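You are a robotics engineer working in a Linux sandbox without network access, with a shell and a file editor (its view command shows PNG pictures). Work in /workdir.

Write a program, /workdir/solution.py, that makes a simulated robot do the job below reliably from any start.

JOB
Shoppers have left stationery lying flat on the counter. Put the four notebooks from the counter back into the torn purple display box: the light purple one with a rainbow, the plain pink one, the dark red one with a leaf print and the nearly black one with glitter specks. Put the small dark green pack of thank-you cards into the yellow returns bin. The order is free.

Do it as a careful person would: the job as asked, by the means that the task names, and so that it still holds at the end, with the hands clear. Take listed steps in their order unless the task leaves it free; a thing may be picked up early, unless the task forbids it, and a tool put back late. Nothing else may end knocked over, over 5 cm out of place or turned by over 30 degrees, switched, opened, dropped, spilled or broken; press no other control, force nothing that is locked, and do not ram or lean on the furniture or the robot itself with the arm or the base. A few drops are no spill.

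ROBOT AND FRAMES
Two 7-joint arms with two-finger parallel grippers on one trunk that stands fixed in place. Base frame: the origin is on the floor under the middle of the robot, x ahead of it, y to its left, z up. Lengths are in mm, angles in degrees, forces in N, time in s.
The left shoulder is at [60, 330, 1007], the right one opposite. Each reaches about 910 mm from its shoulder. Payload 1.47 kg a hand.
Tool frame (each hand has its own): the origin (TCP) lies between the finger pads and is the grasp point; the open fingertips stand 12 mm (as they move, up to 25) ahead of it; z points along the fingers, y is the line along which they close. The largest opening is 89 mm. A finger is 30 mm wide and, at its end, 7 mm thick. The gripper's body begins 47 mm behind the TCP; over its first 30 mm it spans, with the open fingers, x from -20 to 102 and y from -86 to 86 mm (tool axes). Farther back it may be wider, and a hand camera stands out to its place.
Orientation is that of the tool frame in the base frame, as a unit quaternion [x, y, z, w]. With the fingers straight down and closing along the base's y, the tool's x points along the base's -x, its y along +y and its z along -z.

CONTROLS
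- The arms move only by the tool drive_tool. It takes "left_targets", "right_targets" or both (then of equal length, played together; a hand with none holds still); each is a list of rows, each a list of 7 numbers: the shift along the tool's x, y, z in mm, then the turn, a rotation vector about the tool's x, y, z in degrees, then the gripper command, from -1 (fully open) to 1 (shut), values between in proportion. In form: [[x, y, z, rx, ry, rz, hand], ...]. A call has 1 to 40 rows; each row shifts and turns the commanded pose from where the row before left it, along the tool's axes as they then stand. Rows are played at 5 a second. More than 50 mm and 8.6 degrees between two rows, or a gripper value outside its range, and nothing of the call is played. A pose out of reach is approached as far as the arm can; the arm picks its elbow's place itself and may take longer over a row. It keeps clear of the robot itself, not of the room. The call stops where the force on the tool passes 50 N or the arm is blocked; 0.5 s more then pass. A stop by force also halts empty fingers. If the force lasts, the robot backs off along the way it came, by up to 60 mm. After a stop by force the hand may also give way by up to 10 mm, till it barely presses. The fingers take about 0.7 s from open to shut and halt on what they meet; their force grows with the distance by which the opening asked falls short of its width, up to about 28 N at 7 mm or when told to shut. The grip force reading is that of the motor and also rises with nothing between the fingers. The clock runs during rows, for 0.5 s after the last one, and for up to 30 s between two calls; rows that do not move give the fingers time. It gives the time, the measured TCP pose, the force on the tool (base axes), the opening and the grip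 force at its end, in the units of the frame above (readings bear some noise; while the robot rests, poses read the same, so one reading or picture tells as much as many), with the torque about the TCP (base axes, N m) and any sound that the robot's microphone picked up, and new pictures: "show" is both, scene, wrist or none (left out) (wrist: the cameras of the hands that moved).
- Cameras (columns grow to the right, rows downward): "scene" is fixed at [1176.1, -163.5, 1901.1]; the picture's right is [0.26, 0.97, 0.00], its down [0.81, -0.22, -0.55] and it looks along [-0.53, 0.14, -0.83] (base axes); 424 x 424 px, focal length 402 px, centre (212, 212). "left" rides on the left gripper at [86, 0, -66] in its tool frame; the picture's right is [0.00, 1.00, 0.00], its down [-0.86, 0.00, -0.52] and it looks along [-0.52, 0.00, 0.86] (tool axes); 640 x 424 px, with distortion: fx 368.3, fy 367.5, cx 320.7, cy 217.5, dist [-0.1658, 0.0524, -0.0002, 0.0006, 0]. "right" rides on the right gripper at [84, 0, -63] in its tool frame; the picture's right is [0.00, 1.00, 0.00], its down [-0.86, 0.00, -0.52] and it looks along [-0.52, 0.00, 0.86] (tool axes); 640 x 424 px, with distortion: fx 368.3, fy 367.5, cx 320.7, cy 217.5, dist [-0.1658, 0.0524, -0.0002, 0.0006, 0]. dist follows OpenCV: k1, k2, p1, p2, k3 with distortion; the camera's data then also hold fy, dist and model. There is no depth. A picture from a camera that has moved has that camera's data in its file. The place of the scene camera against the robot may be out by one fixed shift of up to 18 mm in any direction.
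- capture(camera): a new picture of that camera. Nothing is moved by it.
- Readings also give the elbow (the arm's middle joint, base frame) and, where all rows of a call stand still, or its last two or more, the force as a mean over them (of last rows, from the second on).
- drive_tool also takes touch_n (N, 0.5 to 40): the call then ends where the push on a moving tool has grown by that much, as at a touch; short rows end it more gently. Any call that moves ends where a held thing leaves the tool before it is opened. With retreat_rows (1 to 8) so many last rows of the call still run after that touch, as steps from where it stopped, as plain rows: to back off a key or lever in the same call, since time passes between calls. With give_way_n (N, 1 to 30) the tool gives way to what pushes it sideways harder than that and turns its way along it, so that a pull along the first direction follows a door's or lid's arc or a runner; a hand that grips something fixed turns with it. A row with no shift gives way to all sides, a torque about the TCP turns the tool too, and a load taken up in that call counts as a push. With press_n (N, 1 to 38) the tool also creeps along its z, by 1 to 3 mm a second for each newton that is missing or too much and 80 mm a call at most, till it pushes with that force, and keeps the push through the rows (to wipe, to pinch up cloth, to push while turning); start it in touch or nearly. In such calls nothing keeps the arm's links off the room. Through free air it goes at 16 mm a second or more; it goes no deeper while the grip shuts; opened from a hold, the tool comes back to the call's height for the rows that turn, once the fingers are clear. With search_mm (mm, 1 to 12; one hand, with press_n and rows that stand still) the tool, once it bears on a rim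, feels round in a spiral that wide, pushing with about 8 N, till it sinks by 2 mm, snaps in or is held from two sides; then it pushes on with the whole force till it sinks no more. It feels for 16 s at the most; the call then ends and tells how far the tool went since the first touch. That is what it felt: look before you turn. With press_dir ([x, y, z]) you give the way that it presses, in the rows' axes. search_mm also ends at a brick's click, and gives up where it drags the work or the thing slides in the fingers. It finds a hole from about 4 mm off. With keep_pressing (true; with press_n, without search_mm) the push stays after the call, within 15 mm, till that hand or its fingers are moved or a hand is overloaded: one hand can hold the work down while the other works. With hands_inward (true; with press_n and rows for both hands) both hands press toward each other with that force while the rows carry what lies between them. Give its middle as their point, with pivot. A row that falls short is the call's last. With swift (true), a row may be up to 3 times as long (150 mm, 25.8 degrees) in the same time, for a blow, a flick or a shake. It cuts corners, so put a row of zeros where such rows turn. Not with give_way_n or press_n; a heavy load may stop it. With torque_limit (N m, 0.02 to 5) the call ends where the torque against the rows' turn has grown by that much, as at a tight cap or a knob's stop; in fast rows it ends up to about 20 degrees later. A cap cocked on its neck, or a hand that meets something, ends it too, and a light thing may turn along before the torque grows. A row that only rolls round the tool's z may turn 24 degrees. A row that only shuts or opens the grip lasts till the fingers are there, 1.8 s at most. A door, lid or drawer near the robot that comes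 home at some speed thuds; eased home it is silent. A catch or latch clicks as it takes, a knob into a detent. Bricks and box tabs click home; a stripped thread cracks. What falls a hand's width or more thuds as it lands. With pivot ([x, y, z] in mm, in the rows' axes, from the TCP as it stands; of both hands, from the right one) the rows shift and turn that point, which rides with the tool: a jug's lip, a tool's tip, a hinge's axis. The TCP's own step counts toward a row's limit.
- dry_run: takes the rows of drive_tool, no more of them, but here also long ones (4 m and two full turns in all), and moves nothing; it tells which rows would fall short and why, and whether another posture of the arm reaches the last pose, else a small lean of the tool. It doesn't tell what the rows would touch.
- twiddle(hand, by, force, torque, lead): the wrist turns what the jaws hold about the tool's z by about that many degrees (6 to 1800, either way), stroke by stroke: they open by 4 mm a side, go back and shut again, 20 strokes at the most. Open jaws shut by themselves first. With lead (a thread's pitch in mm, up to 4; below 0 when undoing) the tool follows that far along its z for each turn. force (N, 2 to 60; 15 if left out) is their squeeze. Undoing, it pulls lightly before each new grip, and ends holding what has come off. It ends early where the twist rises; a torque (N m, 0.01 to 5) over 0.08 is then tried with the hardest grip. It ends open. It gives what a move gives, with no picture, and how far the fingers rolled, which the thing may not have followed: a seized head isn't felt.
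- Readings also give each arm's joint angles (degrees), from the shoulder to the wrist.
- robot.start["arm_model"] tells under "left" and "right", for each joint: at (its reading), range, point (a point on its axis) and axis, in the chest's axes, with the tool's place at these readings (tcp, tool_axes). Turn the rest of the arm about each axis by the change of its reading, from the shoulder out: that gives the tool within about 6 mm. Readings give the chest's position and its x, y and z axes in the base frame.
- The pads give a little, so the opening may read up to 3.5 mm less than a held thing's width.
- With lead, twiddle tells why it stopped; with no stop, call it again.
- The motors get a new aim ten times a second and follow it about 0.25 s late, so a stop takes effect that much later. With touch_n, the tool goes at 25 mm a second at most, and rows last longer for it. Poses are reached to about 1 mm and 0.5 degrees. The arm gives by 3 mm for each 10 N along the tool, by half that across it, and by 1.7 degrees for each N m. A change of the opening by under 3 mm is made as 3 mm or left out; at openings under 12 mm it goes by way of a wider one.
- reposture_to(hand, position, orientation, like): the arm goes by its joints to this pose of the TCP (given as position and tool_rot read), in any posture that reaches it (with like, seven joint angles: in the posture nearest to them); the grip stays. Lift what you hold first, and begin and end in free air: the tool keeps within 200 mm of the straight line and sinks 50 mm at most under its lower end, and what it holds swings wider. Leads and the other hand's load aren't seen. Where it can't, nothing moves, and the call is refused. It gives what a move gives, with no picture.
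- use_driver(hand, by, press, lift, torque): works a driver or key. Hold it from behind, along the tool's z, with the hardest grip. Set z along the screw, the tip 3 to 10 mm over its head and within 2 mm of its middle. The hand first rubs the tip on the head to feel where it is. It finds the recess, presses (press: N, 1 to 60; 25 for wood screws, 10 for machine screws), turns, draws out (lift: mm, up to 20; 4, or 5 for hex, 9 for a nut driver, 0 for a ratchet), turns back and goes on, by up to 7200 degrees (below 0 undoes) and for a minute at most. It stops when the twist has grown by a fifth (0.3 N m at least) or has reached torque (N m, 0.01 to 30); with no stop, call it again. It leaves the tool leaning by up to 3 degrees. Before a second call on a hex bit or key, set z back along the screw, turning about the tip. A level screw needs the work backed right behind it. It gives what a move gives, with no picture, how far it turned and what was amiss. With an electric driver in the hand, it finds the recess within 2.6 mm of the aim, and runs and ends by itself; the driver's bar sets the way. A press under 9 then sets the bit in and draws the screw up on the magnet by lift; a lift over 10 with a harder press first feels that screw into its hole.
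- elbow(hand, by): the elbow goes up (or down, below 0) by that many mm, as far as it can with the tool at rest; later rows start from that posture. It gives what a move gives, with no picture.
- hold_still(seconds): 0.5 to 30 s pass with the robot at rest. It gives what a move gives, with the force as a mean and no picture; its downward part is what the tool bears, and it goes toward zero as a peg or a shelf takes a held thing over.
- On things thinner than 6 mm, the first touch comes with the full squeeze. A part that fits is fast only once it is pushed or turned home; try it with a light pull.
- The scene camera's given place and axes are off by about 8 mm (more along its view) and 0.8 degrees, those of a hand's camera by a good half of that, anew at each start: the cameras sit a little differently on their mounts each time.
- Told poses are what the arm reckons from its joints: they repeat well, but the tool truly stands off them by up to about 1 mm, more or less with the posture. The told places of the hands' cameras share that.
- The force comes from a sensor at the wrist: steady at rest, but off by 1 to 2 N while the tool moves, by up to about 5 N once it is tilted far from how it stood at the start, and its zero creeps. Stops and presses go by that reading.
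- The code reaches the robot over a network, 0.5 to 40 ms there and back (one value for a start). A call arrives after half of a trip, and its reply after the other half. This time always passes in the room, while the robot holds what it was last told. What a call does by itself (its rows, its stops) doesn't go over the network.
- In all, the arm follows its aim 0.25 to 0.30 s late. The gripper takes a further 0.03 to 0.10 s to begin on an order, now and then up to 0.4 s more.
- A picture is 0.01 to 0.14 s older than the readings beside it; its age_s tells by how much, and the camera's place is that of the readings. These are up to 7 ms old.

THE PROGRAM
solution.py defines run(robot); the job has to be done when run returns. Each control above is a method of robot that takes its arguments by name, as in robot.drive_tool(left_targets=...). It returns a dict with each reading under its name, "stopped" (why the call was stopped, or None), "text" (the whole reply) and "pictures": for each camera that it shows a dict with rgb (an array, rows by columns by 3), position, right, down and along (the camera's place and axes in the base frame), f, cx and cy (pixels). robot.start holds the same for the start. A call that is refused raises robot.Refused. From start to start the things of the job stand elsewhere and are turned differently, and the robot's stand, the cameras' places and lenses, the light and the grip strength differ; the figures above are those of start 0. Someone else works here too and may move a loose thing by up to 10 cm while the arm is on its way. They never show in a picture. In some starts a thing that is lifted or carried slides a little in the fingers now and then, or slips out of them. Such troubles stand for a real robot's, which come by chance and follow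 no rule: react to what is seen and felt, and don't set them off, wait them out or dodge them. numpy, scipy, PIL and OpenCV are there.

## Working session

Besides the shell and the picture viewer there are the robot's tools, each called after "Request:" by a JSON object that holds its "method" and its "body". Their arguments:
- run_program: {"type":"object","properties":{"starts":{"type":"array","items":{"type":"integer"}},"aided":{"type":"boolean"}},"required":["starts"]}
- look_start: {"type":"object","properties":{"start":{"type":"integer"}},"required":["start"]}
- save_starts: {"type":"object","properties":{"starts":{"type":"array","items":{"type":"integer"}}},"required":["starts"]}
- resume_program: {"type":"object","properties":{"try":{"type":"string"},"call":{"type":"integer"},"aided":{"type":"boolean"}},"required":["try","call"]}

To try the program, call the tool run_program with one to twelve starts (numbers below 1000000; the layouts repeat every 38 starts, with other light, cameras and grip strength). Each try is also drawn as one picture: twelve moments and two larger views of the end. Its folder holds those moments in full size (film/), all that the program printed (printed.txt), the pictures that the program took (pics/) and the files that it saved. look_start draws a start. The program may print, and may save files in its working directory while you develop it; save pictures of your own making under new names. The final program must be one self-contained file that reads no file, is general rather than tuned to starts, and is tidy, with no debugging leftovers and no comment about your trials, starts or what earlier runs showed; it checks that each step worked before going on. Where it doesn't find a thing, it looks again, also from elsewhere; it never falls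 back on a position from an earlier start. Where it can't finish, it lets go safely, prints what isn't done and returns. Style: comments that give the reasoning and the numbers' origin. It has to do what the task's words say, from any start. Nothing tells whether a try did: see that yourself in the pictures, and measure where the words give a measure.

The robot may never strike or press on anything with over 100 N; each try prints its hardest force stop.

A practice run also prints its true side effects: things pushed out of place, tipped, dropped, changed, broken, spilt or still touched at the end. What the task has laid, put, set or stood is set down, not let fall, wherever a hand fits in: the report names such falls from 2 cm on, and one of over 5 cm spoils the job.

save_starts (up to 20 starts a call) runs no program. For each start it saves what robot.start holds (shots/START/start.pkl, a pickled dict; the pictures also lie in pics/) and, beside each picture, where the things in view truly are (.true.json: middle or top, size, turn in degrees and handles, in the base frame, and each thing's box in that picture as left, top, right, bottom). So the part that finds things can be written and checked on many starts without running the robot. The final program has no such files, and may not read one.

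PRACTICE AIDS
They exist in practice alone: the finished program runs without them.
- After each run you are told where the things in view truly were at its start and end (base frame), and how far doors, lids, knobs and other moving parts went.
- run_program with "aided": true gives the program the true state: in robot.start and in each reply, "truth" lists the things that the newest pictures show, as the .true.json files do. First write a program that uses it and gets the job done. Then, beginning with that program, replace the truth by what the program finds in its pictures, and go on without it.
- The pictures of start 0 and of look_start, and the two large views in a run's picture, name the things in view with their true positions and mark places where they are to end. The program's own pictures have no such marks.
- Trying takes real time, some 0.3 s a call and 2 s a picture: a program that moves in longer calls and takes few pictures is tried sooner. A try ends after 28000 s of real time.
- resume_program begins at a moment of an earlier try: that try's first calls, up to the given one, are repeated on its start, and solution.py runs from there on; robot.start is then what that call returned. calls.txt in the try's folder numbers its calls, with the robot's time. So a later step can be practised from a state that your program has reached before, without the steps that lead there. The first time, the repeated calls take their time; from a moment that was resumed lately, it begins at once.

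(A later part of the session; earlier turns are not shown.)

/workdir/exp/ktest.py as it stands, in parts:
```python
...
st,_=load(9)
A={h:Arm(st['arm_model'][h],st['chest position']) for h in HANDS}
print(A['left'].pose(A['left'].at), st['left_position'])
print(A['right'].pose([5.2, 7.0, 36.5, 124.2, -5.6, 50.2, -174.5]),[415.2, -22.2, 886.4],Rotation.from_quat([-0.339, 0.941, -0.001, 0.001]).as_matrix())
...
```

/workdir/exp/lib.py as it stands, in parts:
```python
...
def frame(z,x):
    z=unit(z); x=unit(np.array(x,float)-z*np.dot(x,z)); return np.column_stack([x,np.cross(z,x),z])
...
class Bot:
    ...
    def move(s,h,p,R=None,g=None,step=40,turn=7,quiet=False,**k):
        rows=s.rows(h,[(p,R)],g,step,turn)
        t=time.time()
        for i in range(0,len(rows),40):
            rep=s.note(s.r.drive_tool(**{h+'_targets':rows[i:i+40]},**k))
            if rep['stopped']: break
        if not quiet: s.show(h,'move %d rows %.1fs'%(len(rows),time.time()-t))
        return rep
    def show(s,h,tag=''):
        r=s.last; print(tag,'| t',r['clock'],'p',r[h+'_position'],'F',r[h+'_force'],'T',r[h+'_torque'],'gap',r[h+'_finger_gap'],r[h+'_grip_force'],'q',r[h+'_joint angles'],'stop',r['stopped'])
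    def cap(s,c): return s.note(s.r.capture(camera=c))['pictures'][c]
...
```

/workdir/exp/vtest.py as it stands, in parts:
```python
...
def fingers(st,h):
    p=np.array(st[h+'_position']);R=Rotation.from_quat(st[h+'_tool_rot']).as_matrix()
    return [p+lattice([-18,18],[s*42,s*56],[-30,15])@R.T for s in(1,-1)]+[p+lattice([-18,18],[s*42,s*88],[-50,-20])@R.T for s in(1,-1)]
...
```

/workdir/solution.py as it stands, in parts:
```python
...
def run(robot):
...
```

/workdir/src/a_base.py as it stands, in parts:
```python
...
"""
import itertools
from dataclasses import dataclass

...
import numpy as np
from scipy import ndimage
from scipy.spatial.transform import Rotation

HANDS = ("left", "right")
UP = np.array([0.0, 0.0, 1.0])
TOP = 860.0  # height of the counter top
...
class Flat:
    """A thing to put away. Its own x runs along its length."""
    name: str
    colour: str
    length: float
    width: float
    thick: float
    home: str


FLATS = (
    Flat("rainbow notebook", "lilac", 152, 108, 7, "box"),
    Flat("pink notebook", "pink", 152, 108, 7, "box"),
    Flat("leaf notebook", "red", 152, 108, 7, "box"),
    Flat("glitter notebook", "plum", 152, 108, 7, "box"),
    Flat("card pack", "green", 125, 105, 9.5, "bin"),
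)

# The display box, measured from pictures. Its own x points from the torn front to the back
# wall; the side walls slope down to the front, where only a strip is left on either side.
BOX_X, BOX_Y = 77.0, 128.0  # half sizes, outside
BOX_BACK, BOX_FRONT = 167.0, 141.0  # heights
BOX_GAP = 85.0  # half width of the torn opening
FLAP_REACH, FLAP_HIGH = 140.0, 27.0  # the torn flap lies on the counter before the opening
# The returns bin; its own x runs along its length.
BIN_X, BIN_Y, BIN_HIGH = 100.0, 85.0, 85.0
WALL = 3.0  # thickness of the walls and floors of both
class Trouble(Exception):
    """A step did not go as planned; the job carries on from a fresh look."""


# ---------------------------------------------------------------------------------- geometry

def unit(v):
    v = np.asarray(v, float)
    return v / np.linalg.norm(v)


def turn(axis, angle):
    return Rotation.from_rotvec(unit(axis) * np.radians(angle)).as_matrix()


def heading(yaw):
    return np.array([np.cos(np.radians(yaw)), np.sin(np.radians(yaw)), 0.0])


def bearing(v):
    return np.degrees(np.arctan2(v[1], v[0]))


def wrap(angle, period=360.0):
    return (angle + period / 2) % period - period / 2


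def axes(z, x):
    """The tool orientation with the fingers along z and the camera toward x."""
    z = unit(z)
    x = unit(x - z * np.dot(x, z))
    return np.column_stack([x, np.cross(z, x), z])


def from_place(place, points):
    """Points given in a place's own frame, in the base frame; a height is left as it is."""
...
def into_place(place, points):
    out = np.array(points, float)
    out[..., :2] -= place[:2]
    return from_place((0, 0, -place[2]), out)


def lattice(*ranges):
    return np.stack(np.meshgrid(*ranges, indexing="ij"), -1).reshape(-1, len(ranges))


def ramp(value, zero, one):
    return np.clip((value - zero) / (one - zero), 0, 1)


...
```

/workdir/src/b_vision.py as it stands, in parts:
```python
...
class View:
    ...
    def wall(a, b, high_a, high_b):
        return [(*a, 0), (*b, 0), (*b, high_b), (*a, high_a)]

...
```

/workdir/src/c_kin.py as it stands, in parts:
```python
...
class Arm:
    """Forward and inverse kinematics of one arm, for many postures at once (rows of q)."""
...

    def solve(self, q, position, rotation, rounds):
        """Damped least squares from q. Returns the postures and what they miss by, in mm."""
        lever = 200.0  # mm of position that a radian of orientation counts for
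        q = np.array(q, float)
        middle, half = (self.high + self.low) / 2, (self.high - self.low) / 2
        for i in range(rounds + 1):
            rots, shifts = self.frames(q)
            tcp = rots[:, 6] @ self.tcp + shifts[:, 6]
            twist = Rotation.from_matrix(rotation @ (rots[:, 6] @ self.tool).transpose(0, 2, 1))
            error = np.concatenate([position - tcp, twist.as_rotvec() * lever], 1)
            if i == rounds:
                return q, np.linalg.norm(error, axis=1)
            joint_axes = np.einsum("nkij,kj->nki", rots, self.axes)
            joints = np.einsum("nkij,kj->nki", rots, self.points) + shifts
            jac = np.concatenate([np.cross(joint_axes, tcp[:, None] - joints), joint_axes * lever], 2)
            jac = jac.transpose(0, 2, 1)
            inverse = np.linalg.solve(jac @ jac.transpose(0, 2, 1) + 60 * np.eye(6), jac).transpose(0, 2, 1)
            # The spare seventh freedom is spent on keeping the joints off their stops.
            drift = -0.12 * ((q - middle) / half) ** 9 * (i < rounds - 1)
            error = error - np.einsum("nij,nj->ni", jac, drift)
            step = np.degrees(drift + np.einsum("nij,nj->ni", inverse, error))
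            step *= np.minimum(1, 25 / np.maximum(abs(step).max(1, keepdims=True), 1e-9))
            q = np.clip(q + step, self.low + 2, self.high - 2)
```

```bash
cd /workdir && cat > src/d_space.py <<'EOF'
# ------------------------------------------------------------------------------------- space

ORIGIN = np.zeros(3)


def solid(place, xs, ys, zs, pad=0.0):
    """An upright block given in a place's frame, swollen by pad."""
    low, high = np.array([xs, ys, zs], float).T
    return np.array([*from_place(place, (low + high) / 2), place[2], *(high - low) / 2, pad])


def ball(centre, radius):
    return np.array([*centre, 0, 0, 0, 0, radius])


# The robot's stand: base plate, camera mast and the two arms' columns.
STAND = [solid(ORIGIN, (-130, 160), (-455, 455), (680, 740)),
         solid(ORIGIN, (-100, -100), (0, 0), (740, 1900), 30),
         solid(ORIGIN, (60, 60), (330, 330), (740, 960), 62),
         solid(ORIGIN, (60, 60), (-330, -330), (740, 960), 62)]

# What stands fixed on and around the counter, in the counter's frame, measured from pictures.
FURNITURE = (((0, 760), (-2000, 0), (0, TOP), 0),  # the counter itself
             ((-22, 0), (-2000, 0), (0, 800), 0),  # drawer handles
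             ((265, 570), (-870, -585), (TOP, 915), 8),  # price checker
             ((525, 660), (-860, -600), (915, 1160), 15),  # its display
             ((355, 545), (-1050, -910), (TOP, 965), 10),  # printer
             ((435, 600), (-345, -35), (TOP, 925), 3),  # tray behind the box
             ((325, 800), (10, 1200), (0, 1700), 15),  # shelves beside the counter
             ((190, 800), (10, 1200), (0, 680), 15),  # their deeper lower boards
             ((630, 800), (-2000, 0), (1060, 1700), 15))  # pegboard with hooks


def container_solids(kind, place, pad=2.0):
    if kind == "bin":
        x, y, high = BIN_X, BIN_Y, (TOP, TOP + BIN_HIGH)
        return ([solid(place, (s * x, s * x), (-y, y), high, pad + 1) for s in (-0.985, 0.985)]
                + [solid(place, (-x, x), (s * y, s * y), high, pad + 1) for s in (-0.985, 0.985)])
    x, y = BOX_X - 1, BOX_Y - 1
    parts = [((x, x), (-y, y), BOX_BACK), ((-FLAP_REACH, -x), (-BOX_GAP, BOX_GAP), FLAP_HIGH),
             ((-x, -x), (BOX_GAP, y), BOX_FRONT), ((-x, -x), (-y, -BOX_GAP), BOX_FRONT)]
    for side in (-y, y):  # the sloping side walls, in two steps
        parts += [((-x, 20), (side, side), (BOX_FRONT + BOX_BACK) / 2 + 3),
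                  ((20, x), (side, side), BOX_BACK)]
    return [solid(place, xs, ys, (TOP, TOP + high), pad + 1) for xs, ys, high in parts]


def clearance(solids, centres, radii):
    """For each row of spheres, its least distance from the solids; 100 stands for more."""
    least = np.full(len(centres), 100.0)
    low, high = centres.min((0, 1)), centres.max((0, 1))
    for block in solids:
        reach = np.hypot(*block[4:6]), np.hypot(*block[4:6]), block[6]
        apart = np.maximum(low - block[:3], block[:3] - high) - reach
        if apart.max() < 100 + block[7] + radii.max():
            out = abs(into_place(block[[0, 1, 3]], centres) - UP * block[2]) - block[4:7]
            distance = np.linalg.norm(np.maximum(out, 0), axis=-1) + np.minimum(out.max(-1), 0)
            least = np.minimum(least, (distance - radii).min(-1) - block[7])
    return least


def fingertip(gap):
    """How far the fingertips stand ahead of the TCP: the fingers swing forward as they shut."""
    return np.interp(gap, (0, 20, 40, 67, 89), (24.4, 24, 22.5, 19.3, 12))


@dataclass(frozen=True)
class Load:
    """A flat thing in the jaws; it lies in the tool's x-z plane."""
    flat: Flat
    depth: float  # how far the fingertips reach over it

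    @property
    def ahead(self):
        """From the TCP to its free edge."""
        return fingertip(self.flat.thick) - self.depth + self.flat.along

    @property
    def middle(self):
        return np.array([0, 0, self.ahead - self.flat.along / 2])


def hand_shape(gap, load=None):
    """Spheres (x, y, z, radius) in the tool's frame that cover the hand and its load."""
    tip = fingertip(gap)
    knuckle = np.interp(gap, (6, 40, 89), (55, 68, 86)), np.interp(gap, (6, 40, 89), (-41, -48, -66))
    finger = [(x, gap / 2 + 3.5, tip - 4, 4) for x in (-10, 0, 10)]
    for x in (-8, 8):
        finger += [(x, gap / 2 + 6.5, tip - back, 7) for back in (16, 28, 40)]
        link = np.linspace((gap / 2 + 12, tip - 46), (knuckle[0] - 9, knuckle[1] - 4), 3)
        finger += [(x, y, z, 10) for y, z in (*link, ((knuckle[0] + 32) / 2, knuckle[1] - 16))]
    shape = finger + [(x, -y, z, r) for x, y, z, r in finger]
    shape += [(0, y, -70, 24) for y in (-27, 0, 27)]  # body
    shape += [(0, y, z, 36) for y in (-15, 15) for z in (-100, -130)]
    shape += [(78, 0, -72, 30), (46, 0, -88, 26)]  # camera and its bracket
    if load is not None:
        r = load.flat.thick / 2 + 0.5
        side, front, back = load.flat.across / 2 - r, load.ahead - r, load.ahead - load.flat.along + r
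        shape += [(x, 0, z, r) for x in (-side, side) for z in np.linspace(back, front, 12)]
        shape += [(x, 0, z, r) for x in np.linspace(-side, side, 9)[1:-1] for z in (back, front)]
    return np.array(shape, float)


def placed(shape, positions, rotations):
    """The centres and radii of a shape's spheres at each of these tool poses."""
    return positions[:, None] + shape[:, :3] @ rotations.transpose(0, 2, 1), shape[:, 3]


def between(start, end, pace):
    """Poses from just after start to end, no more than pace (mm, degrees) apart."""
    twist = Rotation.from_matrix(start[1].T @ end[1]).as_rotvec(degrees=True)
    count = max(1, np.linalg.norm(end[0] - start[0]) / pace[0], np.linalg.norm(twist) / pace[1])
    shares = np.linspace(0, 1, int(np.ceil(count)) + 1)[1:, None]
    return (start[0] + shares * (end[0] - start[0]),
            start[1] @ Rotation.from_rotvec(shares * twist, degrees=True).as_matrix())


EOF
cat > src/e_body.py <<'EOF'
# ------------------------------------------------------------------------------------ motion

WRIST, WRIST_REACH = 247.0, 700.0  # from the TCP back to the wrist; from the shoulder out to it
JOINT_ROOM = 13.0  # nearer to a stop than this, the arm's own planner swings the elbow about
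TRAVEL_ROOM, LINK_ROOM, HAND_ROOM = 25.0, 12.0, 2.0  # clearances kept
JOINT_WEIGHTS = np.array([1.0, 1.0, 0.8, 0.8, 0.5, 0.5, 0.3])  # how far each joint swings things


@dataclass
class Move:
    """A way of doing a step: tool poses to be run straight through, each with its hand shape."""
    hand: str
    steps: list  # of (position, rotation, shape)
    cost: float = 0.0
    detail: object = None


class Body:
    """The robot's two arms: readings, collision checks, planning and moving."""

    def __init__(self, robot):
        self.robot, self.state = robot, robot.start
        chest = np.array(self.state["chest position"])
        self.arms = {hand: Arm(self.state["arm_model"][hand], chest) for hand in HANDS}
        self.asked = {hand: self.gap(hand) for hand in HANDS}  # the openings last ordered
        self.loads = dict.fromkeys(HANDS)
        self.room = []  # the solids around the robot
        self.random = np.random.default_rng(0)

    def pose(self, hand):
        return (np.array(self.state[hand + "_position"], float),
                Rotation.from_quat(self.state[hand + "_tool_rot"]).as_matrix())

    def joints(self, hand):
        return np.array(self.state[hand + "_joint angles"], float)

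    def gap(self, hand):
        return self.state[hand + "_finger_gap"]

    def shape(self, hand):
        return hand_shape(self.gap(hand), self.loads[hand])

    def spheres(self, hand):
        """The centres and radii of the spheres that cover an arm as it now stands."""
        arm, (position, rotation) = self.arms[hand], self.pose(hand)
        centres, radii = placed(self.shape(hand), position[None], rotation[None])
        return np.vstack([arm.spheres(self.joints(hand))[0], centres[0]]), np.r_[arm.radii, radii]

    def solids(self, hand, alone):
        """What this arm has to avoid; alone, the other arm is taken to be out of the way."""
        others = [] if alone else zip(*self.spheres(other(hand)))
        return self.room + STAND + [ball(c, r + 15) for c, r in others if r >= 10]

    def link_room(self, hand, q, solids):
        """The clearance of the links from the solids, and of the hand from its own upper arm."""
        arm = self.arms[hand]
        centres = arm.spheres(q)
        upper = arm.links < 3  # these always touch their own column
        room = clearance(solids, centres[:, ~upper], arm.radii[~upper])
        room = np.minimum(room, clearance(self.room + STAND[:2], centres[:, upper], arm.radii[upper]))
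        parts, radii = placed(np.array([[0, 0, -40, 70], [70, 0, -75, 40]]), *arm.pose(q))
        apart = np.linalg.norm(parts[:, :, None] - centres[:, None, arm.links < 4], axis=-1)
        return np.minimum(room, (apart - radii[:, None] - arm.radii[arm.links < 4]).min((1, 2)))

    # ---- planning

    def entries(self, move, slack=0.0):
        """The postures from which a move can be run through, each with a cost, best first."""
        arm, solids = self.arms[move.hand], self.solids(move.hand, alone=True)
        if any(np.linalg.norm(p - r[:, 2] * WRIST - arm.shoulder) > WRIST_REACH for p, r, _ in move.steps):
            return []
        track = [move.steps[0][:2]]
        for start, end in zip([move.steps[0]] + move.steps, move.steps):
            if clearance(solids, *placed(end[2], *between(start, end, (8, 3)))).min() < HAND_ROOM:
                return []
            track += zip(*between(start, end, (45, 14)))
        now = self.joints(move.hand)
        seeds = np.vstack([now, now + self.random.normal(0, 20, (5, 7)),
                           self.random.uniform(arm.low, arm.high, (42, 7)) * 0.8])
        entry, miss = arm.solve(seeds, *track[0], 22, centring=True)
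        entry = entry[miss < 1.5]
        entry = entry[np.unique(np.round(entry / 15), axis=0, return_index=True)[1]]
        q, worst = entry, np.zeros(len(entry))
        for position, rotation in track[1:]:  # the robot follows rows by least joint motion, too
            if not len(q):
                break
            moved, miss = arm.solve(q, position, rotation, 3)
            stops = np.minimum(moved - arm.low, arm.high - moved).min(1) - JOINT_ROOM - slack
            room = self.link_room(move.hand, moved, solids) - LINK_ROOM - slack
            swing = abs(moved - q).max(1)
            worst = np.maximum(worst, 6 * np.maximum(25 - stops, 0) + 3 * np.maximum(50 - room, 0)
                               + 10 * np.maximum(swing - 15, 0))
            good = (miss < 1.5) & (stops > 0) & (room > 0) & (swing < 28)
            entry, q, worst = entry[good], moved[good], worst[good]
        costs = worst + np.linalg.norm((entry - now) * JOINT_WEIGHTS, axis=1)
        return [(costs[i], entry[i]) for i in np.argsort(costs)]

    def rank(self, moves, patience=25):
        """The feasible ones among the moves as (cost, move, posture), cheapest first."""
        found, since = [], 0
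        for move in sorted(moves, key=lambda m: m.cost):
            if found and (since > patience or move.cost > found[0][0]):
                break
            found += [(move.cost + cost, move, q) for cost, q in self.entries(move)[:2]]
            found.sort(key=lambda f: f[0])
            since += bool(found)
        return found

    def route(self, hand, goal, alone=False, within=None):
        """Postures that lead to the goal through free air, or None. A lazy roadmap: the shortest
        chain of random postures is checked, and a blocked link is struck out, till one is clear.
        within gives a further clearance for the load's middle."""
        arm, start, shape = self.arms[hand], self.joints(hand), self.shape(hand)
        solids = self.solids(hand, alone)

        def room(q):
            positions, rotations = arm.pose(q)
            least = np.minimum(self.link_room(hand, q, solids),
                               clearance(solids, *placed(shape, positions, rotations)))
            if within is None:
                return least
            return np.minimum(least, within(positions + rotations @ self.loads[hand].middle))

        ends = np.array([start, goal])
        tight = room(ends) - 4

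        def clear(q):  # from a tight end, the clearance has to grow as the arm leaves it
            away = abs(q[:, None] - ends).max(2)
            return room(q) >= np.minimum(TRAVEL_ROOM, (tight + 0.7 * away).min(1))

        def passable(a, b):
            return clear(np.linspace(a, b, int(abs(b - a).max() / 2.5) + 2)).all()

        if passable(start, goal):
            return [goal]
        shares = self.random.uniform(0, 1, (400, 1))
        spreads = self.random.choice([10, 20, 35, 55], (400, 1))
        nodes = start + shares * (goal - start) + spreads * self.random.normal(size=(400, 7))
        nodes = np.clip(nodes, arm.low + 5, arm.high - 5)
        nodes = np.vstack([ends, nodes[clear(nodes)][:150]])
        lengths = np.linalg.norm((nodes[:, None] - nodes) * JOINT_WEIGHTS, axis=2) ** 1.1 + 10
        checked = set()
        for _ in range(400):
            before = dijkstra(lengths, indices=1, return_predecessors=True)[1]
            chain = [0]
            while before[chain[-1]] >= 0:
                chain.append(before[chain[-1]])
            if len(chain) < 2:
                break
            for a, b in zip(chain, chain[1:]):
                if (a, b) not in checked and not passable(nodes[a], nodes[b]):
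                    lengths[a, b] = lengths[b, a] = 0  # no link
                    break
                checked.add((a, b))
            else:
                return list(nodes[chain[1:]])
        return None

    # ---- moving

    def rows(self, hand, poses, pace):
        pose, rows = self.pose(hand), []
        for end in poses:
            for position, rotation in zip(*between(pose, end, pace)):
                twist = Rotation.from_matrix(pose[1].T @ rotation).as_rotvec(degrees=True)
                grip = np.clip(1 - self.asked[hand] / 44.4, -1, 1)  # 88.8 mm when fully open
                rows.append([float(v) for v in (*pose[1].T @ (position - pose[0]), *twist, grip)])
                pose = position, rotation
        return rows

    def glide(self, hand, poses, pace=(35, 7), **options):
        """Moves straight through the poses. With touch_n, tells whether it ended at a touch."""
        rows = self.rows(hand, poses, pace)
        for first in range(0, len(rows), 40):
            self.state = self.robot.drive_tool(**{hand + "_targets": rows[first:first + 40]}, **options)
            self.check_load(hand)
            if self.state["stopped"] and "touch_n" in options:
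                return True
            if self.state["stopped"]:
                raise Trouble(self.state["stopped"])
        if np.linalg.norm(self.pose(hand)[0] - poses[-1][0]) > 12:
            raise Trouble(f"the {hand} hand fell short")
        return False

    def grip(self, hand, gap):
        self.asked[hand] = gap
        if abs(self.gap(hand) - gap) > 3:
            self.state = self.robot.drive_tool(**{hand + "_targets": self.rows(hand, [self.pose(hand)], (1, 1))})

    def check_load(self, hand):
        """The shut jaws read the thing's thickness, less up to 3.5 mm, for as long as it is there."""
        load = self.loads[hand]
        if load is not None and self.state["stopped"]:
            self.state = self.robot.hold_still(seconds=0.5) | {"stopped": self.state["stopped"]}
        if load is not None and not 2.5 < self.gap(hand) < load.flat.thick + 4:
            self.loads[hand] = None
            raise Dropped(f"the {load.flat.name} is not in the {hand} hand")

    def follow(self, hand, postures):
        """Goes through the postures in hops short enough to stay near the checked line."""
        for goal in postures:
            start = self.joints(hand)
            span = abs((goal - start) * np.maximum(JOINT_WEIGHTS, 0.6)).max()
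            for q in np.linspace(start, goal, int(span / 45) + 2)[1:] if span > 1 else ():
                (position,), (rotation,) = self.arms[hand].pose(q)
                self.state = self.robot.reposture_to(
                    hand=hand, position=position.tolist(), like=q.tolist(),
                    orientation=Rotation.from_matrix(rotation).as_quat().tolist())
                self.check_load(hand)
                if self.state["stopped"] or abs(self.joints(hand) - q).max() > 12:
                    raise Trouble(self.state["stopped"] or f"the {hand} arm took another posture")

    def park(self, hand):
        """Folds the arm away, over its own column and turned to the back, clear of the other."""
        if abs(self.joints(hand) - PARKED).max() > 5:
            postures = self.route(hand, PARKED)
            if postures is None:
                raise Trouble(f"the {hand} arm has no way back")
            self.follow(hand, postures)

    def begin(self, moves, within=None):
        """Takes an arm to the start of the best of the moves that the robot agrees it can run."""
        for _, move, q in self.rank(moves)[:5]:
            hand = move.hand
            try:
                self.park(other(hand))
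                postures = (within and self.route(hand, q, within=within)) or self.route(hand, q)
                if postures is None:
                    continue
                self.follow(hand, postures)
                rows = self.rows(hand, move.steps, (400, 90))[:40]
                if not self.robot.dry_run(**{hand + "_targets": rows}).get(hand + " hand would fall short"):
                    return move
            except self.robot.Refused:
                continue
        raise Trouble("no arm has a way to do this step")

    def back_off(self, hand):
        """After a mishap: out along the roomiest of a few short ways."""
        position, rotation = self.pose(hand)
        solids, shape = self.solids(hand, alone=False), self.shape(hand)
        ways = [[(position - rotation[:, 2] * back, rotation),
                 (position - rotation[:, 2] * back + UP * up, rotation)]
                for back, up in ((0, 0), (0, 110), (60, 60), (110, 0))]

        def room(way):
            rooms = [clearance(solids, *placed(shape, *between(a, b, (8, 3))))
                     for a, b in zip([(position, rotation)] + way, way)]
            return 3 * min(np.concatenate(rooms).min(), 5) + min(rooms[-1][-1], 60)

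        with contextlib.suppress(Trouble, self.robot.Refused):
            self.glide(hand, max(ways, key=room), (15, 5))


EOF
python3 - <<'EOF'
import re
p='/workdir/src/a_base.py'; s=open(p).read()
s=s.replace("import itertools\n","import contextlib\nimport itertools\n")
s=s.replace("from scipy import ndimage\n","from scipy import ndimage, sparse\nfrom scipy.sparse.csgraph import dijkstra\n")
s=s.replace('''    thick: float
    home: str

''','''    thick: float
    home: str

    # A notebook is pinched at a short edge, to be stood up; the pack at a long one, which leaves
    # the hand more room in the bin.
    @property
    def pinch_yaw(self):
        return 0.0 if self.home == "box" else 90.0

    @property
    def along(self):
        return self.length if self.home == "box" else self.width

    @property
    def across(self):
        return self.width if self.home == "box" else self.length

''',1)
s=s.replace('''fresh look."""

''','''fresh look."""


class Dropped(Trouble):
    """The jaws have shut on nothing."""


def other(hand):
    return HANDS[hand == "left"]

''',1)
open(p,'w').write(s)
p='/workdir/src/c_kin.py'; s=open(p).read()
s=s.replace("def solve(self, q, position, rotation, rounds):","def solve(self, q, position, rotation, rounds, centring=False):")
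s=s.replace("# The spare seventh freedom is spent on keeping the joints off their stops.","# With centring, the spare seventh freedom keeps the joints off their stops.")
s=s.replace("(i < rounds - 1)","(centring and i < rounds - 2)")
open(p,'w').write(s)
EOF
python3 - <<'EOF'
import sys; sys.path.insert(0,'/workdir')
from tools import load
exec(''.join(open(f'/workdir/src/{f}.py').read() for f in ('a_base','c_kin')))
np.set_printoptions(precision=1,suppress=True,linewidth=200)
st,_=load(0)
for h in HANDS:
    a=Arm(st['arm_model'][h],st['chest position'])
    for q in ([0,0,0,0,0,0,0],[0,-20,0,60,0,80,0],[-90,-30,0,50,0,80,0],[-100,-35,0,40,0,75,0],[0,-60,0,40,0,100,0],[0,-60,0,120,0,100,0],[0,-45,0,110,0,110,0],[-45,-45,0,110,0,110,0]):
        p,R=a.pose(q); s=a.spheres(q)[0]
        print(h,q,p[0],R[0][:,2],R[0][:,0],'elbow',s[9],'wrist',(s[10]+s[13])/2)
    # max wrist reach
    q=np.zeros((100,7)); q[:,3]=np.linspace(-3,181,100); w=a.spheres(q); w=(w[:,10]+w[:,13])/2
    d=np.linalg.norm(w-a.shoulder,axis=1); print(d[::6])
EOF
```

```text
left [0, 0, 0, 0, 0, 0, 0] [ -40.8  330.  1889.4] [0. 0. 1.] [-1. -0.  0.] elbow [ 112.6  285.  1300.1] wrist [  35.2  330.  1642.6]
left [0, -20, 0, 60, 0, 80, 0] [ 421.8  330.  1554.9] [ 0.9 -0.  -0.5] [0.5 0.  0.9] elbow [   9.2  285.  1300.3] wrist [ 170.1  330.  1612.5]
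left [-90, -30, 0, 50, 0, 80, 0] [  60.1  529.6 1667.4] [-0.   1.  -0.2] [-0.   0.2  1. ] elbow [ 105.1  228.9 1287. ] wrist [  60.1  273.3 1635.4]
left [-100, -35, 0, 40, 0, 75, 0] [  50.1  386.7 1742.9] [-0.2  1.   0.2] [ 0.  -0.2  1. ] elbow [ 126.1  214.6 1277.2] wrist [  90.   160.3 1625.1]
left [0, -60, 0, 40, 0, 100, 0] [-127.4  330.  1612.1] [ 1.  -0.   0.2] [-0.2  0.   1. ] elbow [-167.4  285.  1199. ] wrist [-357.3  330.  1494.4]
left [0, -60, 0, 120, 0, 100, 0] [ 246.4  330.  1231.3] [ 0.3 -0.  -0.9] [0.9 0.  0.3] elbow [-167.4  285.  1199. ] wrist [  90.5  330.  1437.3]
left [0, -45, 0, 110, 0, 110, 0] [ 265.  330. 1227.] [ 0.1 -0.  -1. ] [1.  0.  0.1] elbow [-110.   285.  1251.3] wrist [ 167.7  330.  1466.2]
left [-45, -45, 0, 110, 0, 110, 0] [ 205.   474.9 1227. ] [ 0.1  0.1 -1. ] [0.7 0.7 0.1] elbow [ -28.4  177.9 1251.3] wrist [ 136.2  406.1 1466.2]
[632.5 643.5 648.6 647.5 640.3 627.1 608.  583.2 553.  517.6 477.4 432.7 384.2 332.1 277.3 220.4 162.5]
right [0, 0, 0, 0, 0, 0, 0] [ -41.  -330.  1889.2] [0. 0. 1.] [-1.  0.  0.] elbow [ 112.6 -375.  1299.9] wrist [  35.1 -330.1 1642.4]
right [0, -20, 0, 60, 0, 80, 0] [ 421.8 -330.  1554.9] [ 0.9 -0.  -0.5] [ 0.5 -0.   0.9] elbow [   9.3 -375.  1300.2] wrist [ 170.  -330.1 1612.4]
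right [-90, -30, 0, 50, 0, 80, 0] [  60.1 -529.6 1667.4] [-0.  -1.  -0.2] [-0.  -0.2  1. ] elbow [  15.1 -229.  1287. ] wrist [  60.  -273.3 1635.3]
right [-100, -35, 0, 40, 0, 75, 0] [  50.1 -386.6 1742.8] [-0.2 -1.   0.2] [0.  0.2 1. ] elbow [  37.5 -199.1 1277.1] wrist [  89.9 -160.3 1625. ]
right [0, -60, 0, 40, 0, 100, 0] [-127.5 -330.  1612.1] [ 1.  -0.   0.2] [-0.2 -0.   1. ] elbow [-167.3 -375.  1199. ] wrist [-357.3 -330.1 1494.3]
right [0, -60, 0, 120, 0, 100, 0] [ 246.5 -330.  1231.5] [ 0.3  0.  -0.9] [ 0.9 -0.   0.3] elbow [-167.3 -375.  1199. ] wrist [  90.5 -330.1 1437.3]
right [0, -45, 0, 110, 0, 110, 0] [ 265.1 -330.  1227. ] [ 0.1  0.  -1. ] [ 1.  -0.   0.1] elbow [-109.9 -375.  1251.3] wrist [ 167.7 -330.1 1466.3]
right [-45, -45, 0, 110, 0, 110, 0] [ 205. -475. 1227.] [ 0.1 -0.1 -1. ] [ 0.7 -0.7  0.1] elbow [ -91.9 -241.6 1251.3] wrist [ 136.1 -406.2 1466.3]
[632.3 643.4 648.4 647.4 640.2 627.  608.  583.2 553.  517.6 477.4 432.8 384.2 332.2 277.4 220.5 162.7]
```

```bash
cd /workdir && cat > src/f_lane.py <<'EOF'
# ----------------------------------------------------------------------------------- sliding

def separation(places, half, place, size):
    """How far rectangles at these places keep from another one; below 0 they overlap."""
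    dx, dy = places[:, 0] - place[0], places[:, 1] - place[1]
    own, its = np.radians(places[:, 2]), np.radians(place[2])
    c, s = abs(np.cos(own - its)), abs(np.sin(own - its))
    gaps = []
    for yaw, a, b in ((own, half, size), (its, size, half)):
        gaps += [abs(dx * np.cos(yaw) + dy * np.sin(yaw)) - a[0] - b[0] * c - b[1] * s,
                 abs(dy * np.cos(yaw) - dx * np.sin(yaw)) - a[1] - b[0] * s - b[1] * c]
    return np.max(gaps, 0)


class Lane:
    """The cheapest ways to slide one thing across the counter, in the counter's frame."""
    PITCH = np.array([10.0, 15.0, 15.0])

    def __init__(self, flat, start, fixed, loose, shoulders):
        """fixed and loose: (place, half sizes) of what must not be met, and of the other things."""
        self.half, self.start = (flat.length / 2, flat.width / 2), start
        self.fixed, self.loose, self.shoulders = fixed, loose, shoulders
        ticks = [np.arange(low, high, pitch) for low, high, pitch in zip(
            (20, -1500, 0), (max(200, start[0] + 60), -20, 180), self.PITCH)]
        self.grid = lattice(*ticks)
        index = np.arange(len(self.grid)).reshape([len(t) for t in ticks])
        ends = np.array([np.roll(index, step, (0, 1, 2)).ravel() for step in
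                         ((1, 0, 0), (0, 1, 0), (1, 1, 0), (1, -1, 0), (0, 0, 1))]).ravel()
        starts = np.tile(index.ravel(), 5)
        near = np.abs(self.grid[starts, :2] - self.grid[ends, :2]).max(1) < 20  # only yaw wraps round
        starts, ends, strain = starts[near], ends[near], self.strain(self.grid)
        efforts = self.length(self.grid[starts], self.grid[ends]) * (strain[starts] + strain[ends]) / 2
        links = sparse.csr_matrix((efforts, (starts, ends)), shape=(index.size, index.size))
        self.costs, self.before = dijkstra(links, directed=False, indices=self.node(start),
                                           return_predecessors=True)

    def node(self, place):
        apart = self.grid - place
        apart[:, 2] = wrap(apart[:, 2], 180)
        return np.argmin(((apart / self.PITCH) ** 2).sum(1))

    def strain(self, places):
        """The cost of each mm at these places: 1 in the open, steeply more toward any contact."""
        strain = 1 + ramp(places[:, 0], 75, 25) + 2 * np.maximum(0, np.maximum(20 - places[:, 0], places[:, 1] + 55))
        for others, room, weight in ((self.fixed, 28, 6.0), (self.loose, 16, 2.0)):
            for place, size in others:
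                gap = separation(places, self.half, place, size)
                strain += weight * (ramp(gap, room, 0) ** 2 + np.maximum(2 - gap, 0))
        return strain

    def length(self, a, b):
        """A degree counts as a mm, but for much more where no hand reaches well enough to twist."""
        reach = np.linalg.norm(a[:, None, :2] - self.shoulders, axis=2).min(1)
        return (np.linalg.norm((b - a)[:, :2], axis=1)
                + abs(wrap(b - a, 180)[:, 2]) * (1 + 6 * ramp(reach, 600, 760)))

    def efforts(self, places):
        strain = self.strain(places)
        return np.cumsum(self.length(places[:-1], places[1:]) * (strain[:-1] + strain[1:]) / 2)

    def strokes(self, goal):
        """The ends of straight strokes that lead toward the goal, each with what is left after it."""
        chain = [self.node(goal)]
        while self.before[chain[-1]] >= 0:
            chain.append(self.before[chain[-1]])
        path = np.vstack([self.start, self.grid[chain[-2:0:-1]], goal])
        path[:, 2] = np.unwrap(path[:, 2], period=180)
        efforts = self.efforts(path)
        return [(end, efforts[-1] - effort) for end, effort in zip(path[1:], efforts)
                if self.efforts(np.linspace(self.start, end, 60))[-1] < 1.1 * effort + 15]


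EOF
cat > src/g_plan.py <<'EOF'
# ------------------------------------------------------------------------------------- moves

CAMERA, CAMERA_TILT = np.array([85.0, 0, -65]), 31.0  # on the hand, from the robot's data
PINCH_GAP = 40.0  # leaves 15 mm above and below the thing as the fingers go round it
EDGE_ROOM = 7.0  # between the lower fingertip and the counter's front
PINCH_DEPTH = {"box": (23, 32, 38), "bin": (17, 23, 30)}  # least, planned and most
LEAN = 6.0  # a 7 by 152 mm notebook tips over from 2.6 degrees on, so it surely falls to the wall
FEET = (47.0, 63.0)  # from a side wall to the first and second notebook: room for the outer finger


def look_moves(hand, shoulder, point, distance):
    """Poses from which the hand's camera looks at a point, the more steeply the better."""
    shape, out = hand_shape(89), bearing(point - shoulder)
    for tilt, spin, farther in itertools.product((0, 20, 40, 55), range(0, 360, 45), (0, 120)):
        along = turn(heading(out - 90), tilt) @ -UP
        rotation = axes(along, heading(out + spin)) @ turn((0, 1, 0), CAMERA_TILT)
        position = point - along * (distance + farther) - rotation @ CAMERA
        yield Move(hand, [(position, rotation, shape)], 3 * tilt + farther / 2)


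def holds(flat, twist):
    """Where two fingertips may press: (spot on the cover, direction of the line between them,
    gap). They twist a thing only when spread across one end: pressed in the middle, it grips
    the counter at all four corners, with more leverage than the fingers have."""
    ends = [((s * (flat.length / 2 - 23), 0), 90, 84 - 108 + flat.width) for s in (1, -1)]
    sides = [((0, s * (flat.width / 2 - 22)), 0, 89) for s in (1, -1)]
    middle = [((0, 0), line, 60) for line in range(0, 180, 30)]
    return ends + sides * (twist < 20) + middle * (twist < 3)


def stroke_moves(hand, shoulder, flat, counter, start, end):
    """Ways to press a thing's cover and slide it from start to end (in the counter's frame)."""
    count = max(np.hypot(*(end - start)[:2]) / 40, abs(end[2] - start[2]) / 8)
    places = [combine(counter, p) for p in np.linspace(start, end, int(count) + 2)]
    for spot, line, gap in holds(flat, abs(end[2] - start[2])):
        tips = np.array(spot) + np.outer((-1, 1), heading(line)[:2]) * (gap / 2 + 3.5)
        tips = into_place(counter, [from_place(place, tips) for place in places])
        if tips[..., 0].min() < 14 or tips[..., 1].max() > -14:  # past an edge they would tip it up
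            continue
        shape = hand_shape(gap)
        for flip, tilt in itertools.product((0, 180), (0, 18, -18, 33, -33, 46, -46)):
            own = axes(-UP, heading(line + flip + 90)) @ turn((0, 1, 0), tilt)
            # A tilted fingertip bears on its corner, which lies lower than its middle.
            height = TOP + flat.thick + TIP_HALF * abs(np.sin(np.radians(tilt)))
            steps = []
            for place in places:
                rotation = turn(UP, place[2]) @ own
                steps.append((from_place(place, (*spot, height)) - rotation[:, 2] * fingertip(gap),
                              rotation, shape))
            (first, r0, _), (last, r1, _) = steps[0], steps[-1]
            if tilt and np.dot(r0[:2, 2], unit(first - shoulder)[:2]) < -0.05 and np.hypot(*(first - shoulder)[:2]) > 400:
                continue  # far out, only a lean toward the shoulder helps
            # Before and after, the hand stands back so that its camera sees the whole cover.
            before, after = (np.array([*place[:2], TOP]) + rotation @ (20, 0, -185)
                             for place, rotation in ((places[0], r0), (places[-1], r1)))
            steps = [(before, r0, shape), (first + UP * 22, r0, shape), *steps,
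                     (last + UP * 22, r1, shape), (after, r1, shape)]
            yield Move(hand, steps, 2.5 * abs(tilt) + 25 * (line != 90 or gap < 70), gap)


def pinch_moves(hand, flat, counter, place):
    """Ways to pinch and lift a thing that lies at this place (in the counter's frame), if it
    overhangs far enough. The lower finger, 30 mm wide, has to pass the counter's front."""
    slant = wrap(place[2] + flat.pinch_yaw, 180)
    if abs(slant) > 42:
        return
    inside = (place[0] + EDGE_ROOM + 15 * abs(np.sin(np.radians(slant)))) / np.cos(np.radians(slant))
    least, _, most = PINCH_DEPTH[flat.home]
    load = Load(flat, min(flat.along / 2 - inside, most))
    if load.depth < least:
        return
    ahead = heading(counter[2] + slant)
    grasp = from_place(counter, (*place[:2], TOP + flat.thick / 2 + 0.5)) - ahead * load.middle[2]
    empty, full = hand_shape(PINCH_GAP), hand_shape(flat.thick, load)
    for side in (90, -90):
        rotation = axes(ahead, heading(counter[2] + slant + side))
        yield Move(hand, [(grasp + ahead * forth + UP * up, rotation, shape) for forth, up, shape in (
            (-50, 90, empty), (-50, 0, empty), (-3, 0, empty), (0, 20, hand_shape(flat.thick)),
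            (30, 30, full), (35, 95, full))], 0.0, (load, grasp))


def stand_moves(hand, shoulder, load, box, counts):
    """Ways to stand a notebook in the box, leaning toward a side wall. It comes in through the
    torn front or from above, if need be tilted in its own plane for reach."""
    full, empty = hand_shape(load.flat.thick, load), hand_shape(RELEASE_GAP)
    toward = np.sign(into_place(box, shoulder)[0])
    for side, facing, tilt in itertools.product((1, -1), (0, 180), (0, 15, 30, 45)):
        if counts[side] == len(FEET):
            continue
        foot = side * (BOX_Y - WALL - FEET[counts[side]])

        def pose(x, y, lift, pitch, lean, shape=full):
            """x and y: of the notebook's lower edge, as it would stand without the pitch."""
            upright = turn((1, 0, 0), -side * lean) @ axes(-UP, heading(facing))
            rotation = turn((0, 1, 0), toward * pitch) @ upright
            drop = (load.flat.along * np.cos(np.radians(pitch)) + load.flat.across * np.sin(np.radians(pitch))) / 2
            middle = (x, y, TOP + WALL + lift + drop) + side * np.sin(np.radians(lean)) * load.flat.along / 2 * np.array([0, 1, 0])
            return from_place(box, middle - rotation @ load.middle), turn(UP, box[2]) @ rotation, shape

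        down = [pose(0, foot, 14, 0, LEAN), pose(0, foot, 2, 0, LEAN), pose(0, foot, 45, 0, LEAN, empty),
                pose(toward * 40, foot / 2, 80, tilt / 2, 0, empty)]
        front = [pose(-215, 0, 55, tilt, 0), pose(-110, 0, 42, tilt, 0), pose(-25, 0, 40, tilt / 2, 0),
                 pose(0, 0, 25, 0, 0)]
        above = [pose(toward * tilt * 1.5, foot / 2, 195, tilt, 0), pose(toward * tilt / 3, foot / 2, 110, tilt / 1.5, 0),
                 pose(0, foot / 2, 40, tilt / 6, 0)]
        for way, cost in ((front, 0), (above, 80)):
            yield Move(hand, way + down, cost + 3 * tilt + 150 * counts[side], side)


def lay_moves(hand, load, bin_):
    """Ways to lay the pack in the bin: its free edge is set down by one wall, with the hand as
    flat as the opposite wall allows; then the lower finger lets the held edge down."""
    flat = load.flat
    full, empty = hand_shape(flat.thick, load), hand_shape(LAY_GAP)
    for yaw in range(0, 360, 10):
        c, s = abs(heading(yaw)[:2])
        spare = (np.array([BIN_X, BIN_Y]) - WALL - 7
                 - flat.along / 2 * np.array([c, s]) - flat.across / 2 * np.array([s, c]))
        if spare.min() < 0:
            continue
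        middle = np.clip(heading(yaw)[:2] * 60, -spare, spare)
        ahead = heading(bin_[2] + yaw)
        foot = from_place(bin_, (*middle, TOP + WALL + 3)) + ahead * flat.along / 2
        for side, pitch, (steep, height) in itertools.product(
                (90, -90), (45, 52, 60), ((78, 12), (70, 20), (62, 30), (54, 40), (46, 50))):
            def pose(point, angle, reach, shape):
                """The pose with the fingers pitched down by angle and this point reach ahead."""
                along = ahead * np.cos(np.radians(angle)) - UP * np.sin(np.radians(angle))
                return point - along * reach, axes(along, heading(bin_[2] + yaw + side)), shape

            lower_tip = foot - ahead * (flat.along + 8) + UP * height
            upper = ahead * np.sin(np.radians(steep)) + UP * np.cos(np.radians(steep))
            tips = lower_tip + upper * LAY_GAP / 2
            yield Move(hand, [pose(foot - ahead * 45 + UP * 110, pitch - 10, load.ahead, full),
                              pose(foot - ahead * 15 + UP * 60, pitch - 3, load.ahead, full),
                              pose(foot + UP * 14, pitch, load.ahead, full),
                              pose(foot + UP * 2, pitch, load.ahead, full),
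                              pose(tips, steep, fingertip(LAY_GAP), empty),
                              pose(tips + UP * (115 - height) - ahead * 15, min(steep, 55), fingertip(LAY_GAP), empty)],
                       8 * (pitch - 45) + 6 * height + 10 * (11 - min(spare.min(), 11)),
                       np.array([*foot[:2] - ahead[:2] * flat.along / 2, bin_[2] + yaw + flat.pinch_yaw]))


EOF
python3 - <<'EOF'
p='/workdir/src/g_plan.py'; s=open(p).read()
s=s.replace("LEAN = 6.0","TIP_HALF = 9.0  # half the width of a fingertip's very end\nRELEASE_GAP, LAY_GAP = 16.0, 32.0\nLEAN = 6.0")
open(p,'w').write(s)
p='/workdir/src/a_base.py'; s=open(p).read()
s=s.replace('''def lattice(''','''def combine(frame, place):
    """A place given in another place's frame, in the base frame."""
    return np.array([*from_place(frame, place[:2]), place[2] + frame[2]])


def relative(frame, place):
    return np.array([*into_place(frame, place[:2]), place[2] - frame[2]])


def lattice(''',1)
open(p,'w').write(s)
p='/workdir/src/e_body.py'; s=open(p).read()
s=s.replace("247.0, 700.0","247.0, 720.0")
s=s.replace("JOINT_WEIGHTS =","PARKED = np.array([-130.0, -12, 0, 75, 0, 87, 0])\nJOINT_WEIGHTS =",1)
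open(p,'w').write(s)
EOF
cat > exp/feas.py <<'EOF'
import sys,time; sys.path.insert(0,'/workdir')
from tools import load
exec(''.join(open(f'/workdir/src/{f}.py').read() for f in ('a_base','c_kin','d_space','e_body','f_lane','g_plan')))
np.set_printoptions(precision=0,suppress=True,linewidth=200)
class R: pass
for s in ([int(a) for a in sys.argv[1:]] or range(38)):
    st,tr=load(s); r=R(); r.start=st; B=Body(r)
    t=tr['torn display box']; box=np.array([*t['top'][:2],t['yaw']+90]); t=tr['returns bin']; bin_=np.array([*t['centre'][:2],t['yaw']+90])
    rev=s in (2,16,28,32,33)
    C=combine(box+(0,0,180*rev),(-300 if rev else -346,220,0))
    B.room=[solid(C,*f) for f in FURNITURE]+container_solids('box',box)+container_solids('bin',bin_)
    line=f'{s} C{C}'
    t0=time.time()
    for h in HANDS:
        sh=B.arms[h].shoulder
        out=[]
        for counts in ({1:0,-1:2},{1:2,-1:0}):
            f=B.rank(stand_moves(h,sh,Load(FLATS[0],32),box,counts),patience=3)
            out.append('-' if not f else f'{f[0][1].cost:.0f}/{f[0][0]-f[0][1].cost:.0f}')
        f=B.rank(lay_moves(h,Load(FLATS[4],23),bin_),patience=3)
        line+=f' | {h[0]} box {np.hypot(*(box-sh)[:2]):.0f} {out} bin {np.hypot(*(bin_-sh)[:2]):.0f} '+('-' if not f else f'{f[0][1].cost:.0f}/{f[0][0]-f[0][1].cost:.0f}')
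    print(line,f'{time.time()-t0:.1f}s',flush=True)
EOF
export OMP_NUM_THREADS=1; (python3 exp/feas.py $(seq 0 18) > tmp/f1.txt 2>&1 &  python3 exp/feas.py $(seq 19 37) > tmp/f2.txt 2>&1; wait); cat tmp/f1.txt tmp/f2.txt
```

```text
0 C[202. 174.  45.] | l box 546 ['0/273', '0/111'] bin 750 - | r box 803 ['-', '-'] bin 810 - 1.5s
1 C[165. -20.   0.] | l box 727 ['-', '-'] bin 973 - | r box 460 ['0/87', '0/73'] bin 534 - 2.0s
2 C[128. 126. 409.] | l box 448 ['80/34', '80/172'] bin 727 - | r box 689 ['-', '-'] bin 823 - 1.8s
3 C[215. 480.   0.] | l box 506 ['0/119', '0/65'] bin 686 - | r box 774 ['-', '-'] bin 694 - 2.4s
4 C[234. 488.   4.] | l box 536 ['0/118', '0/66'] bin 597 - | r box 821 ['-', '-'] bin 622 - 2.9s
5 C[165.  30.   0.] | l box 688 ['-', '-'] bin 904 - | r box 472 ['0/119', '0/90'] bin 475 - 2.8s
6 C[265. 530.   0.] | l box 551 ['0/101', '0/63'] bin 710 - | r box 845 ['-', '-'] bin 758 - 2.5s
7 C[265. 430.   0.] | l box 564 ['0/129', '0/64'] bin 627 - | r box 772 ['-', '-'] bin 575 - 3.0s
8 C[215. 480.   0.] | l box 506 ['0/121', '0/68'] bin 654 - | r box 774 ['-', '-'] bin 648 - 2.8s
9 C[315. 480.   0.] | l box 605 ['0/105', '0/112'] bin 766 - | r box 842 ['-', '-'] bin 779 - 1.5s
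10 C[265. 530.   0.] | l box 552 ['0/99', '0/63'] bin 595 - | r box 845 ['-', '-'] bin 658 - 3.0s
11 C[265. 530.   0.] | l box 551 ['0/107', '0/67'] bin 595 - | r box 844 ['-', '-'] bin 658 - 3.0s
12 C[219. 672. -10.] | l box 466 ['0/114', '0/74'] bin 552 - | r box 860 ['-', '-'] bin 657 - 2.4s
13 C[202. 174.  45.] | l box 546 ['0/275', '0/111'] bin 750 - | r box 803 ['-', '-'] bin 810 - 1.4s
14 C[166. 138.  45.] | l box 516 ['0/300', '0/73'] bin 757 - | r box 753 ['-', '-'] bin 823 - 1.2s
15 C[166. 138.  45.] | l box 516 ['0/277', '0/36'] bin 739 - | r box 753 ['-', '-'] bin 765 - 1.9s
16 C[178.  65. 353.] | l box 649 ['-', '125/204'] bin 938 - | r box 413 ['80/57', '80/90'] bin 539 - 1.9s
17 C[166. 209.  45.] | l box 507 ['0/260', '0/37'] bin 705 - | r box 806 ['-', '-'] bin 798 - 1.7s
18 C[166. 138.  45.] | l box 516 ['0/303', '0/74'] bin 782 - | r box 753 ['-', '-'] bin 887 - 1.0s
19 C[215. 580.   0.] | l box 502 ['0/107', '0/72'] bin 551 - | r box 853 ['-', '-'] bin 660 - 3.2s
20 C[215. 480.   0.] | l box 506 ['0/131', '0/72'] bin 560 - | r box 774 ['-', '-'] bin 556 - 3.1s
21 C[165.  30.   0.] | l box 688 ['-', '-'] bin 882 - | r box 472 ['0/112', '0/76'] bin 444 - 2.9s
22 C[131. 174.  45.] | l box 476 ['0/279', '0/73'] bin 700 - | r box 757 ['-', '-'] bin 747 - 2.2s
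23 C[131. 103.  45.] | l box 491 ['0/308', '0/138'] bin 714 - | r box 703 ['-', '-'] bin 714 - 2.1s
24 C[265. 530.   0.] | l box 551 ['0/105', '0/91'] bin 708 - | r box 844 ['-', '-'] bin 759 - 2.1s
25 C[166. 138.  45.] | l box 516 ['0/304', '0/73'] bin 730 - | r box 753 ['-', '-'] bin 761 - 1.9s
26 C[273. 495.  -7.] | l box 539 ['0/96', '0/59'] bin 646 - | r box 774 ['-', '-'] bin 604 - 2.8s
27 C[265. 530.   0.] | l box 551 ['0/94', '0/58'] bin 579 - | r box 844 ['-', '-'] bin 638 - 3.1s
28 C[132. 171. 406.] | l box 449 ['80/28', '80/168'] bin 701 - | r box 715 ['-', '-'] bin 748 - 2.0s
29 C[131. 174.  45.] | l box 476 ['0/261', '0/58'] bin 727 - | r box 757 ['-', '-'] bin 831 - 1.8s
30 C[165.  30.   0.] | l box 688 ['-', '-'] bin 977 - | r box 472 ['0/106', '0/70'] bin 597 - 2.1s
31 C[131. 174.  45.] | l box 476 ['0/279', '0/61'] bin 724 - | r box 757 ['-', '-'] bin 844 - 1.4s
32 C[283. 560. 352.] | l box 490 ['80/59', '80/91'] bin 662 - | r box 798 ['-', '-'] bin 713 - 2.2s
Traceback (most recent call last):
  File "/workdir/exp/feas.py", line 8, in <module>
    t=tr['torn display box']; box=np.array([*t['top'][:2],t['yaw']+90]); t=tr['returns bin']; bin_=np.array([*t['centre'][:2],t['yaw']+90])
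                                             ~^^^^^^^
KeyError: 'top'
```

```bash
cd /workdir && cat > exp/dbg.py <<'EOF'
import sys,time; sys.path.insert(0,'/workdir')
from tools import load
exec(''.join(open(f'/workdir/src/{f}.py').read() for f in ('a_base','c_kin','d_space','e_body','f_lane','g_plan')))
np.set_printoptions(precision=0,suppress=True,linewidth=200)
bin_=np.array([600,0,0.]); S=container_solids('bin',bin_)+[solid(ORIGIN,(0,1000),(-500,500),(0,TOP))]
for m in lay_moves('left',Load(FLATS[4],23),bin_):
    if m.detail[2] in (90,180) and m.steps[0][1][2,1]>0:
        print(m.detail,m.cost,[round(clearance(S,*placed(e[2],*between(s,e,(8,3)))).min()) for s,e in zip([m.steps[0]]+m.steps,m.steps)])
print(load(33)[1]['torn display box'])
EOF
python3 exp/dbg.py
```

```text
[638.   0.  90.] 72 [35, 18, 4, 4, -3, 4]
[638.   0.  90.] 120 [35, 18, 4, 4, 0, -2]
[638.   0.  90.] 180 [35, 18, 4, 4, -7, -7]
[638.   0.  90.] 240 [35, 18, 4, 4, -13, -8]
[638.   0.  90.] 300 [35, 18, 4, 4, -10, -6]
[638.   0.  90.] 128 [35, 18, 3, 3, -3, 4]
[638.   0.  90.] 176 [35, 18, 3, 3, 0, -2]
[638.   0.  90.] 236 [35, 18, 3, 3, -7, -7]
[638.   0.  90.] 296 [35, 18, 3, 3, -13, -8]
[638.   0.  90.] 356 [35, 18, 3, 3, -10, -6]
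[638.   0.  90.] 192 [36, 18, 3, 3, -3, 4]
[638.   0.  90.] 240 [36, 18, 3, 3, 0, -2]
[638.   0.  90.] 300 [36, 18, 3, 3, -7, -7]
[638.   0.  90.] 360 [36, 18, 3, 3, -13, -8]
[638.   0.  90.] 420 [36, 18, 3, 3, -10, -6]
[600.  22. 180.] 72 [45, 19, 4, 1, -12, -10]
[600.  22. 180.] 120 [45, 19, 4, 1, -12, -12]
[600.  22. 180.] 180 [45, 19, 4, 1, -13, -6]
[600.  22. 180.] 240 [45, 19, 4, 1, -12, -6]
[600.  22. 180.] 300 [45, 19, 4, 1, -13, -8]
[600.  22. 180.] 128 [46, 19, 4, 4, -10, -10]
[600.  22. 180.] 176 [46, 19, 4, 4, -12, -12]
[600.  22. 180.] 236 [46, 19, 4, 4, -12, -6]
[600.  22. 180.] 296 [46, 19, 4, 4, -10, -6]
[600.  22. 180.] 356 [46, 19, 4, 4, -13, -8]
[600.  22. 180.] 192 [46, 18, 3, 3, -9, -10]
[600.  22. 180.] 240 [46, 18, 3, 3, -12, -12]
[600.  22. 180.] 300 [46, 18, 3, 3, -12, -6]
[600.  22. 180.] 360 [46, 18, 3, 3, -10, -6]
[600.  22. 180.] 420 [46, 18, 3, 3, -10, -8]
{'name': 'torn display box', 'centre': [618.0, 342.0, 944.0], 'size': [258.0, 158.0, 168.0], 'yaw': 91.0, 'tilt': 0, 'foot_top_z': [860.0, 1028.0], 'box': [244, 117, 296, 196]}
```

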